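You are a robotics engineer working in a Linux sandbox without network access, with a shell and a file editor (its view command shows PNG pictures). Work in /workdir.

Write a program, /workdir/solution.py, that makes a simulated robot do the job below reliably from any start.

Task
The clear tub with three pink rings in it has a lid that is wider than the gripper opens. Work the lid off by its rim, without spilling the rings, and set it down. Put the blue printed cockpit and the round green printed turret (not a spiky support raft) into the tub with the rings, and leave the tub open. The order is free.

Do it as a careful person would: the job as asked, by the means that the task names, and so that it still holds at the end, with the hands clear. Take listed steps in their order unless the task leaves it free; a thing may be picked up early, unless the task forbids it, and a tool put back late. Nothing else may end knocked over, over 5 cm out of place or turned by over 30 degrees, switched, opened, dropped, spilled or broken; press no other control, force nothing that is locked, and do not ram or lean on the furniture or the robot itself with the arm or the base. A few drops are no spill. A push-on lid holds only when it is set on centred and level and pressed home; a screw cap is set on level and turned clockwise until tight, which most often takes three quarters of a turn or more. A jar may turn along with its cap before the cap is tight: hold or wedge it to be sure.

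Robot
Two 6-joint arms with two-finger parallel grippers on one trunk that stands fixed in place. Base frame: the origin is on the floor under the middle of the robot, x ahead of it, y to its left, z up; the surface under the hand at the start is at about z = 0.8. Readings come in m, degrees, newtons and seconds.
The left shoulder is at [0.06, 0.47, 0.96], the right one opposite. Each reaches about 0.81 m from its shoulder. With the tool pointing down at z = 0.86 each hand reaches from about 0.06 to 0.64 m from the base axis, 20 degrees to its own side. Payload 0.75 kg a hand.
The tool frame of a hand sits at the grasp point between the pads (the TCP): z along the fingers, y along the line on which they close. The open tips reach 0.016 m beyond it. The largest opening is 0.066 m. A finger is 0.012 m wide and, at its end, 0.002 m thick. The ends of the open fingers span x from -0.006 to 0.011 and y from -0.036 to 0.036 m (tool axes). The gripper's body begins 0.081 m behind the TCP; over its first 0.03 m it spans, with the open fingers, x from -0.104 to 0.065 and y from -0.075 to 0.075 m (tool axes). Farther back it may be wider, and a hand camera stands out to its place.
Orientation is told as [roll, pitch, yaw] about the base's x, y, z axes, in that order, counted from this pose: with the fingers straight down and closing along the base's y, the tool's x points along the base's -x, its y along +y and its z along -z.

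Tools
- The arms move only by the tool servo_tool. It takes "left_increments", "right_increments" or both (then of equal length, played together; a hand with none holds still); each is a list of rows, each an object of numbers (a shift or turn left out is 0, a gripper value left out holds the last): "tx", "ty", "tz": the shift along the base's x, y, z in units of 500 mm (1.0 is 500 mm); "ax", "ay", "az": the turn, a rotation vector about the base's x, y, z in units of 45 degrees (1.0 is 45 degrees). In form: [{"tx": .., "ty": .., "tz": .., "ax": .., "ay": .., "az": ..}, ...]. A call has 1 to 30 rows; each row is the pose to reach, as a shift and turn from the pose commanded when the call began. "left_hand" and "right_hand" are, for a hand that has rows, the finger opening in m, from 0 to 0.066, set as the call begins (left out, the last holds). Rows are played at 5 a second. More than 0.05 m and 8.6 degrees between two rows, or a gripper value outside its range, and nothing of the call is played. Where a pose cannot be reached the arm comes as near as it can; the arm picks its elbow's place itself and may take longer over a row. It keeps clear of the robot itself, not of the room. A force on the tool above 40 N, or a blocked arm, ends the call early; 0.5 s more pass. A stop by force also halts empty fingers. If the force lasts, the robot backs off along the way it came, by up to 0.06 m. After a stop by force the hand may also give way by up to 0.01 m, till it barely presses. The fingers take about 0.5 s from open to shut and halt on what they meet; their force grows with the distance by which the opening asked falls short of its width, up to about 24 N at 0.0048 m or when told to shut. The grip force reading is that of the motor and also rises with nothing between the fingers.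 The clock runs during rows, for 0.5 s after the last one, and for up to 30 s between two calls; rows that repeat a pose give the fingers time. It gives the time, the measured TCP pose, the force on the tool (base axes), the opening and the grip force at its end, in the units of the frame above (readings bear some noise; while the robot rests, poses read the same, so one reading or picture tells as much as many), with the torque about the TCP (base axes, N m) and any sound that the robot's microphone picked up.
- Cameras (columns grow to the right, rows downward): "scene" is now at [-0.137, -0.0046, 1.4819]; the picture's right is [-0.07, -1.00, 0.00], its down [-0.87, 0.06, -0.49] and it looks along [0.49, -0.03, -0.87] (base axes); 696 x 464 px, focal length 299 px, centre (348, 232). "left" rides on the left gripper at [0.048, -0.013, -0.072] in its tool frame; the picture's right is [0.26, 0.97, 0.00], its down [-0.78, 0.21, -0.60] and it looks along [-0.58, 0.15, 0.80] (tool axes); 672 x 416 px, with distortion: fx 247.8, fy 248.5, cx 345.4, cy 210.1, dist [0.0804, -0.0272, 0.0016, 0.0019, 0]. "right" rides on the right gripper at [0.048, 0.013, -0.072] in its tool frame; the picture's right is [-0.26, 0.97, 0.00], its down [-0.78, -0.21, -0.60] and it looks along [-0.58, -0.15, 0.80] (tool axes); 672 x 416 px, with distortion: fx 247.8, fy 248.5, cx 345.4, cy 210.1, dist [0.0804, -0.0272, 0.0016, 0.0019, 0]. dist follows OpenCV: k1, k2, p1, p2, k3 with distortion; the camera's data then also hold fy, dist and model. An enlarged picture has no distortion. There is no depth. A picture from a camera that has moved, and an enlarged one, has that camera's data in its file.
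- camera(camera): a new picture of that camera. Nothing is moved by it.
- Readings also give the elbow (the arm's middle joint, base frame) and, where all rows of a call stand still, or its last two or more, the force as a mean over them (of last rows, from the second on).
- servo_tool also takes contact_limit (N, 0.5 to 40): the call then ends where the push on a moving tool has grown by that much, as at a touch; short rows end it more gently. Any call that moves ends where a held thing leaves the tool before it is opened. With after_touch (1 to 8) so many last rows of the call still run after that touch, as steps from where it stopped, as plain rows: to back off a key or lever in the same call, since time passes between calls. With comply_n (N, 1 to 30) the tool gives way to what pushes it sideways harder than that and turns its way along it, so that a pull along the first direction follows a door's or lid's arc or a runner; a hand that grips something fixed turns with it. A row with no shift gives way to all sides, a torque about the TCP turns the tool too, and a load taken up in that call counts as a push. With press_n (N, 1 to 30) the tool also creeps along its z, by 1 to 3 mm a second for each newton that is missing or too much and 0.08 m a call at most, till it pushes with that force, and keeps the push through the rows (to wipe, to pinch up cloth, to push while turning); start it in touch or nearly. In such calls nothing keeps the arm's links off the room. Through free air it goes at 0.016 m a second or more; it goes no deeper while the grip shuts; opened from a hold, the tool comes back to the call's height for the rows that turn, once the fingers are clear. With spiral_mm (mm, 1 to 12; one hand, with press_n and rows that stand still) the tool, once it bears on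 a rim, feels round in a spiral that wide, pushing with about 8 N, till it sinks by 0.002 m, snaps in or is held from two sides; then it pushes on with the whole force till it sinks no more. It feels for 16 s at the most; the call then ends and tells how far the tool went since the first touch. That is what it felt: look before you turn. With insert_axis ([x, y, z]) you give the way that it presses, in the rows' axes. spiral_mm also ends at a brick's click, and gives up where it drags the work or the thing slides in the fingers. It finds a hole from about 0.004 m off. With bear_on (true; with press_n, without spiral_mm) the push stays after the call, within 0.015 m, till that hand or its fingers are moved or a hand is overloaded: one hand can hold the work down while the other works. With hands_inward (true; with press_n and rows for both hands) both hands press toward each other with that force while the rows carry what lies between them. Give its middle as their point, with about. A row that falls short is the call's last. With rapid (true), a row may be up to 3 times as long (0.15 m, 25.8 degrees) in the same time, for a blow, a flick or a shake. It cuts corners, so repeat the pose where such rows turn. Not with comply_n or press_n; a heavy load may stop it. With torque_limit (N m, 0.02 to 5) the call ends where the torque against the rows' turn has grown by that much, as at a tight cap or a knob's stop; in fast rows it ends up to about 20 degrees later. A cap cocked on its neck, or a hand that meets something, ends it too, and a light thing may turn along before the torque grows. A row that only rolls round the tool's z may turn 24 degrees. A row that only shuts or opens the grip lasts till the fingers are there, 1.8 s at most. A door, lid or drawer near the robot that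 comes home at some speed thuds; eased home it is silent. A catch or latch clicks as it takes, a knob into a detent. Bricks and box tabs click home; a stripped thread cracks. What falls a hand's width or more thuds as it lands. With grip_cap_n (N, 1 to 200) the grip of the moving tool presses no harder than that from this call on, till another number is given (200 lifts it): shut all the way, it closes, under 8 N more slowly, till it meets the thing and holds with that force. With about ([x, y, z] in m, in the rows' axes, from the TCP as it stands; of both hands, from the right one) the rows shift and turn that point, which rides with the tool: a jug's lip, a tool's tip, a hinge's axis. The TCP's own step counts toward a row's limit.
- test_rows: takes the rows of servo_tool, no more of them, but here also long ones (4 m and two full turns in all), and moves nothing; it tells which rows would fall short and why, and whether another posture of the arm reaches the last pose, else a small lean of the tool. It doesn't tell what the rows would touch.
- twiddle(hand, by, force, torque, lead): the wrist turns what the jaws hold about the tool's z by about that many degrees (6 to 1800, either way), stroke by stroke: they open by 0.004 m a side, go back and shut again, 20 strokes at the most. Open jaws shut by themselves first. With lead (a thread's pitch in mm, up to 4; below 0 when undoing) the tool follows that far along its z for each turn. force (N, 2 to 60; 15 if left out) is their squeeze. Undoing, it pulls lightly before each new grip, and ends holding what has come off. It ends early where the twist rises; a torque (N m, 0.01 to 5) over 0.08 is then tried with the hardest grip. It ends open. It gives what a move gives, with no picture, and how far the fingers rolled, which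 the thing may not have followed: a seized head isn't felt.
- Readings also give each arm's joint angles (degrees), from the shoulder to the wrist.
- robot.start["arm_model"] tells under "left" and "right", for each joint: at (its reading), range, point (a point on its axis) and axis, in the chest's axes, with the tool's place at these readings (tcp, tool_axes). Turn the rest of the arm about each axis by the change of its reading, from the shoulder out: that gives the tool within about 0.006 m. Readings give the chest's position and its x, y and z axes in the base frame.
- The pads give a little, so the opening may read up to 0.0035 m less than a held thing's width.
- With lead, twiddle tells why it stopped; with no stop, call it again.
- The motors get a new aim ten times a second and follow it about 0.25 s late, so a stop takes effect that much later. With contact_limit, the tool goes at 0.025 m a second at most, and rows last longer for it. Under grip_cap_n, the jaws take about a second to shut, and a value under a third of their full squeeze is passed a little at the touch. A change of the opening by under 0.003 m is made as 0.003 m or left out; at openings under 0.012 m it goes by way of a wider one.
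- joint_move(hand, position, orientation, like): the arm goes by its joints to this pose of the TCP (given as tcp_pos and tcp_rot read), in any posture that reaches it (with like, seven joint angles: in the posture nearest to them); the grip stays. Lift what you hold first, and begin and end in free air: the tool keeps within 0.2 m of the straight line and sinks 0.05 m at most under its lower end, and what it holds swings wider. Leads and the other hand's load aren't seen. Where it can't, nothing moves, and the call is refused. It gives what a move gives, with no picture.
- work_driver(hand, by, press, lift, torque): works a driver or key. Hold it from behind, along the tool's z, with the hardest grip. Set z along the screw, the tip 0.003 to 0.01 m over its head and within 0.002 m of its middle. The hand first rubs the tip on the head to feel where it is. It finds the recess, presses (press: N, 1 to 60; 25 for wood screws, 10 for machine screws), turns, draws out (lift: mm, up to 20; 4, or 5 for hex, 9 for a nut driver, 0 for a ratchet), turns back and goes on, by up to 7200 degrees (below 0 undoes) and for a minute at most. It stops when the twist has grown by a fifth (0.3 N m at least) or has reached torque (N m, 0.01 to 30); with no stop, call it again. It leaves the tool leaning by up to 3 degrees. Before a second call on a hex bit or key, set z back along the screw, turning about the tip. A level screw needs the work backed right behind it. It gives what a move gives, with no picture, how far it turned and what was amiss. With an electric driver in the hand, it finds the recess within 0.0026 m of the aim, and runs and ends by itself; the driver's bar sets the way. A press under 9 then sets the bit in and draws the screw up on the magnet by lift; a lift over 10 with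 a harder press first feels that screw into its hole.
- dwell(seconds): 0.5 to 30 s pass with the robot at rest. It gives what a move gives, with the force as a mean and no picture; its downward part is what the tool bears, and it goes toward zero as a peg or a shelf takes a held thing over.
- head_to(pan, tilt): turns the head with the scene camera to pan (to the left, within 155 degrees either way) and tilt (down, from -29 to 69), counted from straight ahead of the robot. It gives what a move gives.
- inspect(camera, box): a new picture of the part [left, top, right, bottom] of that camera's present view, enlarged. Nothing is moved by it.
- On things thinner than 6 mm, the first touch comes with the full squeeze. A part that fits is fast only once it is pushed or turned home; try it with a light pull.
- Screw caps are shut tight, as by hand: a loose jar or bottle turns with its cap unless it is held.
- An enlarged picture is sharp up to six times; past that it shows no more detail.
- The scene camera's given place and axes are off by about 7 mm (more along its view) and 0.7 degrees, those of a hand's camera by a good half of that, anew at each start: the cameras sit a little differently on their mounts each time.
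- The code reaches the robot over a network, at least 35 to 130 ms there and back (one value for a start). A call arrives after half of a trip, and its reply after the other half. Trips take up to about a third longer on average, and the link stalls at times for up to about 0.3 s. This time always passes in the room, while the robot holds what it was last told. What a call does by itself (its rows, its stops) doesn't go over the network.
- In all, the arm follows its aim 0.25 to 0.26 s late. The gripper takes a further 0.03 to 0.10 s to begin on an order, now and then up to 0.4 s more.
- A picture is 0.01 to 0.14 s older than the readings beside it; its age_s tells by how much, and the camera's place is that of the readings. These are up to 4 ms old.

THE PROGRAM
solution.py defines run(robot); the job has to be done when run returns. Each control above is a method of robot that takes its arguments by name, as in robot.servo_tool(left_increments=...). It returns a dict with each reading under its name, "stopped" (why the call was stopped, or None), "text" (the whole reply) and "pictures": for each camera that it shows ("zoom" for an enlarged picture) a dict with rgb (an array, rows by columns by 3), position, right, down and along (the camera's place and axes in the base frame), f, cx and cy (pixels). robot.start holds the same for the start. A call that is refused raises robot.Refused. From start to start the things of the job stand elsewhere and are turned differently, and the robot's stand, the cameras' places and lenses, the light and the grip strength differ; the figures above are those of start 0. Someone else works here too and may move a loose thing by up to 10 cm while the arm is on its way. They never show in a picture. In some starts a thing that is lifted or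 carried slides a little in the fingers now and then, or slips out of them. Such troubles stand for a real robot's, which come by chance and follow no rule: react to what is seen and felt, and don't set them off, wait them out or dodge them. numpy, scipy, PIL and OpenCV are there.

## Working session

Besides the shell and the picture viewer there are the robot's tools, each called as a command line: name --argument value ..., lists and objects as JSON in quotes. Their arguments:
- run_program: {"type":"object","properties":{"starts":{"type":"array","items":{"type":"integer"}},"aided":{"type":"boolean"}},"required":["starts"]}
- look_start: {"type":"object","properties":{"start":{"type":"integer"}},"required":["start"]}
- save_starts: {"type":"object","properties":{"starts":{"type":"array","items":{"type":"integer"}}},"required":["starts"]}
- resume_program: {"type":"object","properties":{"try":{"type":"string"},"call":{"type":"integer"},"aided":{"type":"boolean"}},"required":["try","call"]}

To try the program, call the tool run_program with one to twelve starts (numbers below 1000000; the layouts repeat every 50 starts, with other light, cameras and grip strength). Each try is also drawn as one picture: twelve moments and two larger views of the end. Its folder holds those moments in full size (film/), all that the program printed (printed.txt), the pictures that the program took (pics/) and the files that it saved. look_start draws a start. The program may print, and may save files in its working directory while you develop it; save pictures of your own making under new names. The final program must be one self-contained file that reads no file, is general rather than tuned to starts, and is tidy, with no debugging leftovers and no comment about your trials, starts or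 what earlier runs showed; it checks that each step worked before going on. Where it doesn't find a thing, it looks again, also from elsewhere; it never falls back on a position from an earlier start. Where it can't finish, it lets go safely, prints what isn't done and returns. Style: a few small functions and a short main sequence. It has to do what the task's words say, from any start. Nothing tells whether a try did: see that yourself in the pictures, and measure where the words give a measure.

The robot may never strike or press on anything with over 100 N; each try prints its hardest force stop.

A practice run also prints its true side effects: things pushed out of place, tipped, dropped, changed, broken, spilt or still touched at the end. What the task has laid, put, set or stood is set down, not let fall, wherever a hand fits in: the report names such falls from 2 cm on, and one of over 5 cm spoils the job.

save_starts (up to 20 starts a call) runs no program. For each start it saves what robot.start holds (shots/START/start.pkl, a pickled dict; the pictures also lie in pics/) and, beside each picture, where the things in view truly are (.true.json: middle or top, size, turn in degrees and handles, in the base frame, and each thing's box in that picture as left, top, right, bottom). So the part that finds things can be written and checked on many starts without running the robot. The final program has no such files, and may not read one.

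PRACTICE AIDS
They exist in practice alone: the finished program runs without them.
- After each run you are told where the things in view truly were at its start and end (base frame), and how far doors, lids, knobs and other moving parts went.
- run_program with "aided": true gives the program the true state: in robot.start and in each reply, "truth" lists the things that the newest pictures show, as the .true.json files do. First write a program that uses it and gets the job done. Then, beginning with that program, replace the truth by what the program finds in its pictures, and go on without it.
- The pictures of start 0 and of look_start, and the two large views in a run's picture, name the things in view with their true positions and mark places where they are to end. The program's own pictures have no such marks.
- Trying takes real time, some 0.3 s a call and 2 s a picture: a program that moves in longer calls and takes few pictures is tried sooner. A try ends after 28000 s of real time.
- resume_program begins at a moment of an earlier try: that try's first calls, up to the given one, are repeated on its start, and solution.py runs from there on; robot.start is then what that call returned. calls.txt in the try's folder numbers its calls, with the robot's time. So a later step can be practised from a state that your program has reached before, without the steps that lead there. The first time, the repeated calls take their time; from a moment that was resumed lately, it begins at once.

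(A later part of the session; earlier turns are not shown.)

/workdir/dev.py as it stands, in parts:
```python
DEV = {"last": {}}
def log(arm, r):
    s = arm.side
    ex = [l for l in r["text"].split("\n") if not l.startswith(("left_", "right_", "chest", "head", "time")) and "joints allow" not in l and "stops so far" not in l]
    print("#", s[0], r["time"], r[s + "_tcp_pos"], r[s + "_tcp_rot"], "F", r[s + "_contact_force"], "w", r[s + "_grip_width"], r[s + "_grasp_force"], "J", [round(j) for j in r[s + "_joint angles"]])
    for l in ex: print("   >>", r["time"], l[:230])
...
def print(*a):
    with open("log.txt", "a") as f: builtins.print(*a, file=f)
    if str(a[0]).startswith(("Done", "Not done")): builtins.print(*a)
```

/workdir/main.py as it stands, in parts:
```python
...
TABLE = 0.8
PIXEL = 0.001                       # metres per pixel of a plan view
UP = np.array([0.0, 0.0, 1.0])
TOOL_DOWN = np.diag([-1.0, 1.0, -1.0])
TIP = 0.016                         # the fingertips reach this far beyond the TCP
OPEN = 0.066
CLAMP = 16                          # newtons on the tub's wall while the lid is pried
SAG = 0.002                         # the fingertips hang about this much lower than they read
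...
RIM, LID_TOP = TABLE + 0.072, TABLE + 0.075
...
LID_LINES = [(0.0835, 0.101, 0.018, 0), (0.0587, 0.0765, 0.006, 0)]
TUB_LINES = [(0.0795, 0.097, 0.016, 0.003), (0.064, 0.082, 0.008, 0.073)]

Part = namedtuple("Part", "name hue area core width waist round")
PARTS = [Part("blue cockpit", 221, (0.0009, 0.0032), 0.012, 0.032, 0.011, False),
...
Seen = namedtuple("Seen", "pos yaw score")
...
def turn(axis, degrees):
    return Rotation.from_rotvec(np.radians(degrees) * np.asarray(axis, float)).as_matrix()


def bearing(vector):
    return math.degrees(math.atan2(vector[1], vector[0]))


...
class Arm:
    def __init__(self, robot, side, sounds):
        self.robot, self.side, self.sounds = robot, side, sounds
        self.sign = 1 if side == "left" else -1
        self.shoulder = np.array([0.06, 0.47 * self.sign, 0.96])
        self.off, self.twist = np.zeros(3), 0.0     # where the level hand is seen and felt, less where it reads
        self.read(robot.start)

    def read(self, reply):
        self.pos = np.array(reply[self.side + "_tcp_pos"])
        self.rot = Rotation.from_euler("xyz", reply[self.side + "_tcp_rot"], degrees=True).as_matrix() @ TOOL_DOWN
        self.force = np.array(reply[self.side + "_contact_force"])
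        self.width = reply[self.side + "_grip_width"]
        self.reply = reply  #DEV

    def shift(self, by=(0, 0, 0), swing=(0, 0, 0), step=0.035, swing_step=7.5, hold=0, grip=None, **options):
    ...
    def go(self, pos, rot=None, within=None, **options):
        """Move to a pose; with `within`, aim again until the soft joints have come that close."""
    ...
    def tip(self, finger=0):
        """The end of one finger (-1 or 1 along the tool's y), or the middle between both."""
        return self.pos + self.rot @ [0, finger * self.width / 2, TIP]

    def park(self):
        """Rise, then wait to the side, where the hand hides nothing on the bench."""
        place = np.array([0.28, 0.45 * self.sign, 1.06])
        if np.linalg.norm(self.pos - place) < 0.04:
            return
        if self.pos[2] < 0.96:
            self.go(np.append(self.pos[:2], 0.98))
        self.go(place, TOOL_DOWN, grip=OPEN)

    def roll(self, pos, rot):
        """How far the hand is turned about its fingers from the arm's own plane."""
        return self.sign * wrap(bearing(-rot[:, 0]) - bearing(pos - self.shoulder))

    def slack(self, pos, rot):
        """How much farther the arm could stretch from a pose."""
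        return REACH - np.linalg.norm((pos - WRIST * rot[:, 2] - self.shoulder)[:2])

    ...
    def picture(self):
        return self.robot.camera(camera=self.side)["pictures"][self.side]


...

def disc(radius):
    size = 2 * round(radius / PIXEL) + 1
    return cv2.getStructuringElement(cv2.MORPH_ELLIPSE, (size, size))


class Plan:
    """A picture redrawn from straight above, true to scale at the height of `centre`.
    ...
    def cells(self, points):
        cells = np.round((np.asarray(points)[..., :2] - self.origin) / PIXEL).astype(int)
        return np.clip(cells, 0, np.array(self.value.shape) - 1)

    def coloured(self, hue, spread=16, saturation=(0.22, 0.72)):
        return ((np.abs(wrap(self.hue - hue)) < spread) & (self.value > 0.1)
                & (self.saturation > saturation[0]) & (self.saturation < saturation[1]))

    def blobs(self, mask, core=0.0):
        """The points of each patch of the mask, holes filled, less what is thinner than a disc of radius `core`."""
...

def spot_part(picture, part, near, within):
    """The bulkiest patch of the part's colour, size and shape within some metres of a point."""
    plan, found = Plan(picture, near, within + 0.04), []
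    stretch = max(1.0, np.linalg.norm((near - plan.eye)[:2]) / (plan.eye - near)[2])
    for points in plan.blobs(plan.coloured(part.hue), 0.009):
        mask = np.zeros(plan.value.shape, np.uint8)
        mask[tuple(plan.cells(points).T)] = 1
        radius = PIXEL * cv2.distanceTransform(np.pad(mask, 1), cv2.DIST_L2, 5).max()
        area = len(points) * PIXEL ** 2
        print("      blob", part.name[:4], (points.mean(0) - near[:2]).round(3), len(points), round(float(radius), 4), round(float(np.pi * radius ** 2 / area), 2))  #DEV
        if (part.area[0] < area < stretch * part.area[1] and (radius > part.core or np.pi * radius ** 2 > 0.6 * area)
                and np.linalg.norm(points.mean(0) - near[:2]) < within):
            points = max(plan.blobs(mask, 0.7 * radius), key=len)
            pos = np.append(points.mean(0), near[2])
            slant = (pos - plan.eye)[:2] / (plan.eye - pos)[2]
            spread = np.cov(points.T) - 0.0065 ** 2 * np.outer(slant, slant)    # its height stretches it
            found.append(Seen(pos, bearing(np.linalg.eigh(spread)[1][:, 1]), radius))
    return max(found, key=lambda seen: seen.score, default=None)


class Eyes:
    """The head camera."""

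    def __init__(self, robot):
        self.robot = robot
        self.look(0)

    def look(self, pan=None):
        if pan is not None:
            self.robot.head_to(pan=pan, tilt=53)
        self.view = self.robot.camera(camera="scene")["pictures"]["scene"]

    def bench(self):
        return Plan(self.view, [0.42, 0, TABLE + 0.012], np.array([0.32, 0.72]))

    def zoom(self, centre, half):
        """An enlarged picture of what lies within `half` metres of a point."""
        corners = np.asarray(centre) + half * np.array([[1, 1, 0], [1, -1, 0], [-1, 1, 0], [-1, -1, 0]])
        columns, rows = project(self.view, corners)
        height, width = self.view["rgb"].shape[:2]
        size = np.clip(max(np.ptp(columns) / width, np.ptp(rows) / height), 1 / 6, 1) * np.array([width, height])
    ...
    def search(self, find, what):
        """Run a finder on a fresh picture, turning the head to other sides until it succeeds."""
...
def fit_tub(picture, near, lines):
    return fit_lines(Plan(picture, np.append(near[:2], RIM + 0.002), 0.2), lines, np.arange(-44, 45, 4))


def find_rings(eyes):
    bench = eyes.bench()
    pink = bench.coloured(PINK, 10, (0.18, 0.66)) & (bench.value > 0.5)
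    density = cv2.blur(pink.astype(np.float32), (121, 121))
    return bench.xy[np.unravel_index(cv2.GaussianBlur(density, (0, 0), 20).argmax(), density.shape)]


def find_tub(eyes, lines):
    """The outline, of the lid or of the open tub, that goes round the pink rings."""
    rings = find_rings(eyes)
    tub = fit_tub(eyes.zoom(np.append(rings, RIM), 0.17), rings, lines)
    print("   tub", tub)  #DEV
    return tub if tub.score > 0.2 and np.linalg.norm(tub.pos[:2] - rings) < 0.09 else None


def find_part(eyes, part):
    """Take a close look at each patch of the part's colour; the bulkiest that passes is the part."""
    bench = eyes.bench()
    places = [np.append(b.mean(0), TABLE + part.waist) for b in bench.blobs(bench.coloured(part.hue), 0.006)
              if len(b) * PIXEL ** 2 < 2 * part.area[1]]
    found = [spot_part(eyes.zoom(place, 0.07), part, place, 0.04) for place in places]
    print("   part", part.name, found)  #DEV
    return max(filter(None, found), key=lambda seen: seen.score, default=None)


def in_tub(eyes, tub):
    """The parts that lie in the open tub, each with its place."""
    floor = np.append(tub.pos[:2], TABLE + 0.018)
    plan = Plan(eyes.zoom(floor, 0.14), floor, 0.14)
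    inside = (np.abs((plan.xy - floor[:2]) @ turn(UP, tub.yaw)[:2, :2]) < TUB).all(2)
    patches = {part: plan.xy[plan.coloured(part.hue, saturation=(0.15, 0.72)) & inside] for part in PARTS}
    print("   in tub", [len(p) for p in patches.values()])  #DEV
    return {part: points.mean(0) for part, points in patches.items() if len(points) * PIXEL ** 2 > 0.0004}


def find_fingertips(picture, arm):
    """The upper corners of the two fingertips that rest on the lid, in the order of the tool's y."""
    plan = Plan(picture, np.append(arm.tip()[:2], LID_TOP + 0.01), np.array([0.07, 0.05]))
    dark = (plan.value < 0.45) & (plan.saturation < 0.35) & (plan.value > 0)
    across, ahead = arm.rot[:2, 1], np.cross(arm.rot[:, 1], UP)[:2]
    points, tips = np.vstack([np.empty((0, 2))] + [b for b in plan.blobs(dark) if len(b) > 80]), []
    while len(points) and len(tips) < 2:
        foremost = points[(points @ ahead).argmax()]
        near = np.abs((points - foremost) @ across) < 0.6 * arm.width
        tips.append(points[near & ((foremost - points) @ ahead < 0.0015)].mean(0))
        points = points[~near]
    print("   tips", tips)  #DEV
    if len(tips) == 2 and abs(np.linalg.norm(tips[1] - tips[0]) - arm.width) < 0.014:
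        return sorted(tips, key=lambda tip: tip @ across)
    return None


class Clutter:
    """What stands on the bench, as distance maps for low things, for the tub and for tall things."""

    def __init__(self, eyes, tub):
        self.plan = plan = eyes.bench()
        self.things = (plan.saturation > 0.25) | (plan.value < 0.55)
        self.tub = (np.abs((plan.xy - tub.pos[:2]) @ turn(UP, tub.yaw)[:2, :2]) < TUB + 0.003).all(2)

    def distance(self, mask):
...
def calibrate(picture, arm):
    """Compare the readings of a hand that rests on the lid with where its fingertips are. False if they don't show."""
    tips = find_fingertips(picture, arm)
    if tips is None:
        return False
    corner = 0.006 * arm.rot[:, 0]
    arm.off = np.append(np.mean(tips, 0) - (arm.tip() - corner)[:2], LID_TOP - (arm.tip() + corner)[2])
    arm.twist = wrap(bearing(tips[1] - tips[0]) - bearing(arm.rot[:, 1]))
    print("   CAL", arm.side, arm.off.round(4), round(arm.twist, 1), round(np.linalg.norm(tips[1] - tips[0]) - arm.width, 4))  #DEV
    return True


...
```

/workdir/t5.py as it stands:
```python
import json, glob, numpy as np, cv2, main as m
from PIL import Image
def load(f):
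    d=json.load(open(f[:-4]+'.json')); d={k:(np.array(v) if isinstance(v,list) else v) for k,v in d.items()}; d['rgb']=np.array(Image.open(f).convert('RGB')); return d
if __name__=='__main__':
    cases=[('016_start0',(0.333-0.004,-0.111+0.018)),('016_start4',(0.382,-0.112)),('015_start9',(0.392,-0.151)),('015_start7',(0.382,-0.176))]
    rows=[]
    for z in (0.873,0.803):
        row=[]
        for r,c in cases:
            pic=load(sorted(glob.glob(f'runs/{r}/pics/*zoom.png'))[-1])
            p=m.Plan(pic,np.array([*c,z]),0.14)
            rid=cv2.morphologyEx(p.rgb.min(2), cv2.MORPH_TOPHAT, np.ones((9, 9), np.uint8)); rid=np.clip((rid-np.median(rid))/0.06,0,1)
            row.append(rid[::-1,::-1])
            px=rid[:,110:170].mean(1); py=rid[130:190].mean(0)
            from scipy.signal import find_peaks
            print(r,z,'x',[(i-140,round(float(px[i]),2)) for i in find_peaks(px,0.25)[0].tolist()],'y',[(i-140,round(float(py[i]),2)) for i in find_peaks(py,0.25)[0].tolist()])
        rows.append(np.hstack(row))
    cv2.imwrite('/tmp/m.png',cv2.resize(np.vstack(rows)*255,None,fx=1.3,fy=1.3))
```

View /tmp/a.png

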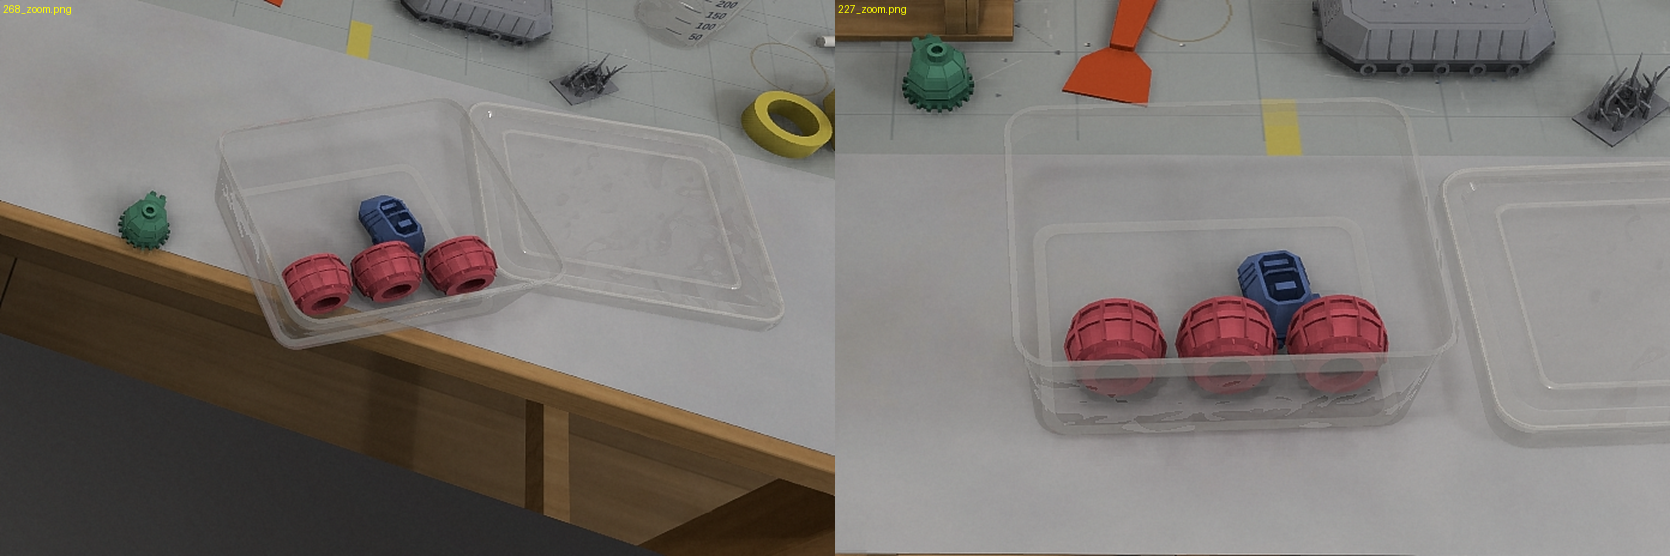

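```bash
cd /workdir && cp main.py main_023.py && python - <<'E'
s=open('main.py').read()
def rep(a,b,n=1):
    global s
    assert s.count(a)==n,(s.count(a),a)
    s=s.replace(a,b)
def block(start,end,new):
    global s
    i=s.index(start); j=s.index(end,i)
    s=s[:i]+new+s[j:]

rep('''TIP = 0.016                         # the fingertips reach this far beyond the TCP
''','''TIP = 0.016                         # the fingertips reach this far beyond the TCP
CORNER = 0.009                      # and this far toward the hand's camera
''')
block('Part = namedtuple','PINK','''# Seen from any side: hue, area of the outline and least radius of a disc within it, and the height of its middle.
Part = namedtuple("Part", "name hue area core waist width round")
PARTS = [Part("blue cockpit", 221, (0.0008, 0.0026), 0.012, 0.011, 0.032, False),
         Part("green turret", 156, (0.0006, 0.0018), 0.0135, 0.009, 0.038, True)]
''')
rep('''        self.read(robot.start)
''','''        self.read(robot.start)
        self.mount = camera_error(robot.start["pictures"][side], self)
''')
rep('''        self.width = reply[self.side + "_grip_width"]
        self.reply = reply  #DEV
''','''        self.width = reply[self.side + "_grip_width"]
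        self.holding = self.width > 0.005 and reply[self.side + "_grasp_force"] > 3
''')
block('    def park(self):','    def roll(','''    def rise(self, height):
        """Lift the fingertips to a height over the bench, drawing the hand in where the arm is stretched."""
        inward = -turn(UP, bearing(self.pos - self.shoulder))[:, 0] * max(0.04 - self.slack(self.pos, self.rot), 0)
        if self.tip()[2] < TABLE + height - 0.02:
            self.go(self.pos + inward + (TABLE + height - self.tip()[2]) * UP, within=0.02, step=0.02)

    def park(self):
        """Rise, then wait to the side, where the hand hides nothing on the bench."""
        place = np.array([0.28, 0.45 * self.sign, 1.06])
        if np.linalg.norm(self.pos - place) > 0.04:
            self.rise(0.16)
            self.go(place, TOOL_DOWN, grip=OPEN)

''')
rep('''        return self.robot.camera(camera=self.side)["pictures"][self.side]
''','''        picture = self.robot.camera(camera=self.side)["pictures"][self.side]
        return dict(picture, position=picture["position"] + self.rot @ self.mount)
''')
rep('''def disc(radius):''','''def reframed(picture, origin, axes):
    """The picture with its camera given in another frame."""
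    turned = {name: picture[name] @ axes for name in ("right", "down", "along")}
    return dict(picture, position=(picture["position"] - origin) @ axes, **turned)


def disc(radius):''')
block('def spot_part(','class Eyes','''def spot_part(picture, part, near, within):
    """The bulkiest outline of the part's colour and size within some metres of a point."""
    near, eye = np.append(near[:2], near[2] + part.waist), np.asarray(picture["position"])
    facing = Rotation.align_vectors([eye - near], [UP])[0].as_matrix()
    plan, found = Plan(reframed(picture, near, facing), np.zeros(3), within + 0.04), []
    for points in plan.blobs(plan.coloured(part.hue), 0.006):
        mask = np.zeros(plan.value.shape, np.uint8)
        mask[tuple(plan.cells(points).T)] = 1
        radius = PIXEL * cv2.distanceTransform(np.pad(mask, 1), cv2.DIST_L2, 5).max()
        body = max(plan.blobs(mask, 0.7 * radius), key=len) @ facing[:, :2].T
        ray = near + body.mean(0) - eye
        scale, slant = (near - eye)[2] / ray[2], ray[:2] / ray[2]
        pos = eye + scale * ray - part.waist * UP
        print("      blob", part.name[:4], (pos - near)[:2].round(3), round(len(points) * scale ** 2), round(float(radius * scale), 4))  #DEV
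        if (part.area[0] < len(points) * (scale * PIXEL) ** 2 < part.area[1] and scale * radius > part.core
                and scale > 0 and np.linalg.norm((pos - near)[:2]) < within):
            spread = np.cov((body[:, :2] - body[:, 2:] * slant).T) - np.outer(slant, slant) * (0.6 * part.waist) ** 2
            found.append(Seen(pos, bearing(np.linalg.eigh(spread)[1][:, 1]), scale * radius))
    return max(found, key=lambda seen: seen.score, default=None)


def spot_fingertips(plan, ahead, across, width):
    """The foremost corners of two dark fingers that stand `width` apart, in the order of `across`."""
    dark = (plan.value < 0.45) & (plan.saturation < 0.35) & (plan.value > 0)
    points, tips = np.vstack([np.empty((0, 2))] + [b for b in plan.blobs(dark) if len(b) > 80]), []
    while len(points) and len(tips) < 2:
        foremost = points[(points @ ahead).argmax()]
        near = np.abs((points - foremost) @ across) < 0.6 * width
        tips.append(points[near & ((foremost - points) @ ahead < 0.0015)].mean(0))
        points = points[~near]
    print("   tips", tips)  #DEV
    if len(tips) == 2 and abs(np.linalg.norm(tips[1] - tips[0]) - width) < 0.014:
        return sorted(tips, key=lambda tip: tip @ across)
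    return None


def camera_error(picture, arm):
    """Where a hand's camera sits less where it is said to, in the tool's axes, judged by its own fingertips."""
    plan = Plan(reframed(picture, arm.tip(), arm.rot), np.zeros(3), np.array([0.024, 0.055]))
    tips = spot_fingertips(plan, [1, 0], [0, 1], arm.width)
    if tips is None or abs(tips[1][0] - tips[0][0]) > 0.003:
        return np.zeros(3)
    return np.append([CORNER, 0] - np.mean(tips, 0), 0)


''')
block('def find_tub(','def in_tub(','''def find_tub(eyes, lines):
    """The outline, of the lid or of the open tub, that goes round the pink rings, if it fits better than the other."""
    rings = find_rings(eyes)
    picture = eyes.zoom(np.append(rings, RIM), 0.17)
    tub, other = (fit_tub(picture, rings, each) for each in (lines, TUB_LINES if lines is LID_LINES else LID_LINES))
    print("   tub", tub, other.score)  #DEV
    return tub if tub.score > max(other.score, 0.16) and np.linalg.norm(tub.pos[:2] - rings) < 0.09 else None


def find_part(eyes, part):
    """Take a close look at each patch of the part's colour; the bulkiest that passes is the part."""
    bench = eyes.bench()
    places = [np.append(b.mean(0), TABLE) for b in bench.blobs(bench.coloured(part.hue), 0.006)
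              if len(b) * PIXEL ** 2 < 3 * part.area[1]]
    found = [spot_part(eyes.zoom(place, 0.07), part, place, 0.04) for place in places]
    print("   part", part.name, found)  #DEV
    return max(filter(None, found), key=lambda seen: seen.score, default=None)


''')
block('def find_fingertips(','class Clutter','')
rep('''    tips = find_fingertips(picture, arm)
''','''    plan = Plan(picture, np.append(arm.tip()[:2], LID_TOP + 0.01), np.array([0.07, 0.05]))
    tips = spot_fingertips(plan, np.cross(arm.rot[:, 1], UP)[:2], arm.rot[:2, 1], arm.width)
''')
open('main.py','w').write(s)
E
cat > t15.py <<'E'
import glob, pickle, numpy as np, cv2, main as m
m.print=lambda *a:None
rows=[]
orig=m.spot_fingertips
def f(*a):
    r=orig(*a); rows.append(np.full(4,np.nan) if r is None else np.ravel(r)); return r
m.spot_fingertips=f
for s in range(0,20):
    st=pickle.load(open(f'shots/{s}/start.pkl','rb'))
    class Rb: start=st
    print(s,[ (m.Arm(Rb,side,[]).mount[:2]*1000).round(1).tolist()+(rows[-1]*1000).round(1).tolist() for side in ('left','right')])
r=np.array(rows)*1000
for k in (0,1): print(np.nanmean(r[k::2],0).round(1),np.nanstd(r[k::2],0).round(1))
print(type(st['pictures']['left']['right']))
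E
python t15.py
```

```text
0 [[-1.8, 0.9, 11.3, -38.0, 10.3, 36.2], [-1.3, 0.3, 10.1, -36.1, 10.4, 35.5]]
1 [[-0.4, 1.4, 9.4, -36.1, 9.4, 33.3], [1.1, 1.9, 8.4, -40.3, 7.4, 36.5]]
2 [[-4.2, 3.1, 13.3, -39.4, 13.1, 33.1], [-0.3, -0.3, 9.3, -37.8, 9.4, 38.5]]
3 [[1.7, -1.6, 7.3, -34.6, 7.3, 37.8], [-2.2, 0.0, 11.2, -31.7, 11.3, 31.6]]
4 [[2.2, -0.8, 6.4, -34.6, 7.1, 36.3], [4.2, -0.5, 4.4, -34.5, 5.2, 35.4]]
5 [[-2.3, -1.7, 11.4, -36.9, 11.3, 40.2], [-3.3, -3.7, 12.3, -30.2, 12.3, 37.6]]
6 [[6.7, -0.3, 2.4, -35.6, 2.3, 36.2], [0.7, -3.0, 8.3, -34.4, 8.4, 40.5]]
7 [[2.7, -6.3, 6.3, -29.0, 6.3, 41.7], [5.6, 0.4, 3.4, -37.9, 3.4, 37.1]]
8 [[2.2, 0.4, 6.4, -35.5, 7.2, 34.7], [2.6, 0.4, 6.3, -35.8, 6.4, 35.1]]
9 [[-0.4, 1.1, 9.4, -37.5, 9.4, 35.3], [4.7, 1.2, 4.2, -39.0, 4.3, 36.6]]
10 [[-2.3, -0.7, 11.4, -34.5, 11.3, 35.8], [0.6, 1.9, 8.3, -37.8, 8.4, 34.1]]
11 [[0.6, -0.4, 8.4, -36.5, 8.4, 37.3], [3.8, 3.1, 5.2, -36.2, 5.2, 30.0]]
12 [[2.7, 1.1, 6.3, -34.2, 6.3, 32.0], [-1.3, 5.3, 10.3, -41.7, 10.3, 31.0]]
13 [[-1.3, 0.1, 10.3, -35.6, 10.2, 35.4], [0.0, 0.0, nan, nan, nan, nan]]
14 [[-2.8, -3.2, 12.3, -35.6, 11.2, 41.9], [2.3, -2.4, 6.3, -29.4, 7.2, 34.2]]
15 [[-1.3, -1.8, 10.2, -32.2, 10.3, 35.8], [-0.3, -0.7, 9.3, -39.0, 9.4, 40.5]]
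16 [[-2.3, 0.1, 11.3, -34.0, 11.3, 33.8], [0.3, 4.2, 8.2, -41.7, 9.2, 33.2]]
17 [[4.7, 1.2, 4.3, -36.2, 4.2, 33.8], [-1.2, -0.5, 10.1, -34.3, 10.2, 35.2]]
18 [[-2.3, 1.7, 11.3, -38.4, 11.3, 35.1], [7.2, -3.0, 1.3, -32.6, 2.3, 38.6]]
19 [[6.2, -4.1, 3.3, -28.2, 2.4, 36.5], [3.7, -1.1, 5.4, -33.5, 5.3, 35.6]]
[  8.6 -35.1   8.5  36.1] [3.1 2.7 3.  2.6]
[  7.5 -36.    7.7  35.6] [2.9 3.5 2.7 2.8]
<class 'numpy.ndarray'>
```

```bash
cd /workdir && sed -i 's/^CORNER = 0.009 /CORNER = 0.008 /; s/tips = spot_fingertips(plan, \[1, 0\], \[0, 1\], arm.width)/tips = spot_fingertips(plan, [1, 0], [0, 1], arm.width + 0.005)/' main.py && python t15.py | sed -n '14p;21,22p'
cat > t16.py <<'E'
import re, glob, sys, numpy as np, cv2, main as m, pickle
from t5 import load
from scipy.spatial.transform import Rotation as R
m.print=lambda *a:None
rows=[]
for run in sorted(glob.glob('runs/023_*')):
    L=open(run+'/log.txt').read()
    allp={s:sorted(glob.glob(f'{run}/pics/*_{s}.png')) for s in('left','right')}
    pics={s:allp[s][1:] for s in allp}
    def toolrot(pic,side):
        sg=1 if side=='left' else -1
        r=np.array([0.26*sg,0.97,0]); a=np.array([-0.58,0.15*sg,0.80]); d=np.cross(a,r)
        return R.align_vectors([pic['right'],pic['down'],pic['along']],[r,d,a])[0].as_matrix()
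    mount={}
    for side in allp:
        pic=load(allp[side][0]); rot=toolrot(pic,side); sg=1 if side=='left' else -1
        class A: width=0.066
        A.rot=rot; A.tip=lambda: pic['position']-rot@[0.048,-0.013*sg,-0.072-0.016]
        mount[side]=m.camera_error(pic,A)
    for blk in L.split('GRASP ')[1:]:
        side=blk.split()[0]; part=m.PARTS[blk.split()[1]=='green']; lean=int(blk.split('\n')[0].split()[-2])
        sees=re.findall(r'hand sees Seen\(pos=array\(\[(.*?)\]',blk); t=re.search(r'touch \w+ \[.*\] (\S+)',blk)
        n=blk.count('hand sees')+(t is not None); ps=[pics[side].pop(0) for _ in range(n)]
        if t is None: continue
        felt=float(t[1]); near=np.array(eval(sees[-1])); near[2]=m.TABLE+felt-0.002*np.sin(np.radians(lean))
        out=[]
        for f in ps:
            pic=load(f); pic['position']=pic['position']+toolrot(pic,side)@mount[side]
            r=m.spot_part(pic,part,near,0.06)
            if r is not None: r=m.spot_part(pic,part,r.pos,0.03)
            out.append((np.nan,)*4 if r is None else (r.score*1000,*(r.pos-near)[:2]*1000,r.yaw%180))
        rows.append((part.name[-6:],lean,run[14:],side[0],felt,mount[side],out))
for r in sorted(rows,key=lambda r:r[:2]):
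    print(r[0],r[1],r[2],r[3],f"{r[4]*1000:.0f} m{r[5][0]*1000:.0f}",' | '.join(f"r{o[0]:.1f} ({o[1]:.0f},{o[2]:.0f})"+(f" y{o[3]:.0f}" if r[0][0]=='o' else '') for o in r[6]))
E
python t16.py
```

```text
13 [[-2.3, 0.1, 10.3, -35.6, 10.2, 35.4], [0.7, -1.3, 7.3, -39.6, 7.3, 42.2]]
[  8.6 -35.1   8.5  36.1] [3.1 2.7 3.  2.6]
[  7.5 -36.2   7.7  35.9] [2.8 3.5 2.7 3.1]
ockpit 0 13 r 3 m2 r19.8 (-0,4) y119 | r19.0 (3,-4) y117 | r20.5 (8,-6) y113
ockpit 0 55 r 1 m5 r18.4 (-2,-5) y99 | r18.4 (-2,-7) y97 | r18.2 (0,-9) y95
ockpit 0 57 r -1 m7 r17.6 (2,-4) y116 | r17.6 (3,-8) y116 | r17.6 (1,-8) y116
ockpit 0 58 l 2 m4 r17.2 (5,4) y53 | r16.8 (4,5) y54 | r16.4 (2,8) y53
ockpit 0 58 r 6 m7 r17.8 (2,-4) y112 | r17.2 (6,-9) y111 | r17.7 (12,-12) y108
ockpit 0 59 l -1 m2 r17.4 (-2,3) y174 | r17.2 (-3,3) y172 | r17.4 (-5,4) y175
ockpit 0 59 r 2 m6 r18.0 (-5,6) y124 | r18.0 (-5,6) y122 | r18.2 (-5,7) y122
ockpit 0 63 r 5 m1 r17.6 (-4,-1) y114 | r16.8 (-1,-5) y115 | r16.3 (3,-11) y113
ockpit 0 64 r 7 m1 r17.6 (-2,5) y111 | r16.8 (-0,5) y110 | r16.8 (3,4) y112
ockpit 0 67 l -0 m4 r17.2 (1,4) y100 | r16.2 (-0,5) y99 | r16.0 (-0,6) y99
ockpit 0 8 l 2 m3 r17.2 (3,2) y53 | r17.4 (3,4) y54 | r16.8 (1,5) y56
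ockpit 0 8 r 7 m3 r17.6 (-4,8) y109 | r17.4 (-1,7) y110 | r16.2 (4,6) y109
ockpit 4 3 l 0 m0 r17.2 (1,-1) y21 | r17.2 (-1,-2) y19 | r16.8 (-3,-2) y21
ockpit 4 3 r 0 m-2 r16.2 (2,-1) y116 | r16.0 (1,-0) y115 | r14.6 (2,3) y114
ockpit 4 57 l 1 m4 r19.0 (-2,8) y157 | r18.2 (-5,2) y157 | r19.0 (-8,-1) y156
ockpit 4 67 r -2 m2 r17.6 (-2,1) y111 | r17.6 (-1,2) y111 | r17.0 (3,5) y111
ockpit 16 63 l -2 m-3 r16.4 (-0,-4) y72 | r16.2 (-3,-3) y72 | r15.9 (-3,-3) y78
ockpit 16 64 l 0 m-1 r17.0 (0,3) y16 | r16.4 (0,2) y16 | r16.0 (-2,0) y15
ockpit 16 69 r 1 m1 r17.8 (3,-3) y62 | r17.8 (3,-3) y62 | r17.2 (3,-4) y63
ockpit 20 13 l -2 m-0 r16.4 (3,1) y74 | r16.4 (0,-1) y72 | r16.8 (0,-3) y79
ockpit 20 60 r -1 m3 r17.6 (4,-2) y108 | r17.2 (4,-3) y107 | r16.6 (4,-4) y105
turret 0 55 l 1 m4 r16.8 (-5,3) | r16.8 (-6,2) | r16.6 (-7,2)
turret 0 55 r 2 m5 r17.4 (-10,2) | r17.4 (-8,1) | r18.2 (-6,0)
turret 0 57 l 1 m4 r17.6 (-5,8) | r16.8 (-6,3) | r17.6 (-7,-1)
turret 0 59 r 2 m6 r17.4 (-9,-0) | r17.4 (-8,-0) | r18.2 (-7,-0)
turret 0 63 r 7 m1 r16.2 (-7,6) | r16.2 (-5,4) | r14.6 (-3,1)
turret 0 64 r 6 m1 r17.6 (-6,-0) | r17.4 (-4,-4) | r17.6 (-2,-6)
turret 0 67 r -0 m2 r17.0 (-5,0) | r17.0 (-4,-0) | r16.8 (-1,1)
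turret 0 69 l 1 m7 r16.8 (-4,8) | r17.4 (-7,6) | r17.6 (-8,3)
turret 0 69 r 3 m1 r16.8 (-3,-5) | r16.8 (-3,-5) | r16.4 (-2,-4)
turret 4 3 r -0 m-2 r16.0 (2,-0) | r15.2 (1,0) | r14.0 (2,2)
turret 4 57 r -1 m7 r17.2 (-1,-6) | r17.2 (-1,-7) | r18.4 (-3,-7)
turret 4 67 l -1 m4 r16.4 (0,5) | r16.8 (-0,5) | r16.2 (-0,6)
turret 12 3 l 0 m0 r16.8 (0,2) | r16.8 (-1,2) | r17.2 (-1,2)
turret 20 60 r 3 m3 r15.6 (-6,-8) | r15.4 (-6,-8) | r14.9 (-7,-6)
turret 32 58 r 8 m7 r16.4 (-10,-19) | r16.4 (-10,-21) | r16.5 (-7,-23)
turret 32 58 r -7 m7 r16.0 (-12,3) | r15.6 (-7,-0) | r15.9 (6,-4)
turret 32 58 r 3 m7 r18.6 (-11,9) | r18.6 (-9,6) | r18.2 (-6,2)
turret 36 58 r 8 m7 r15.8 (-24,-22) | r15.9 (-24,-22) | r15.2 (-25,-25)
turret 36 58 r -6 m7 r16.2 (-10,1) | r14.8 (-9,-2) | r14.2 (6,-5)
turret 36 58 r 4 m7 r17.4 (3,-5) | r17.2 (4,-9) | r17.8 (7,-10)
turret 36 58 r 5 m7 r16.8 (-2,-14) | r16.4 (-1,-16) | r17.1 (0,-17)
turret 40 13 l 2 m-0 r15.2 (-8,9) | r14.8 (-11,6) | rnan (nan,nan)
turret 40 58 r 9 m7 r16.0 (-31,-31) | r15.9 (-29,-29) | r15.7 (-30,-29)
turret 40 63 l 1 m-3 r15.2 (-3,1) | r14.8 (-5,-1) | rnan (nan,nan)
turret 40 8 r 9 m3 r15.0 (-32,-22) | r14.6 (-26,-20) | rnan (nan,nan)
```

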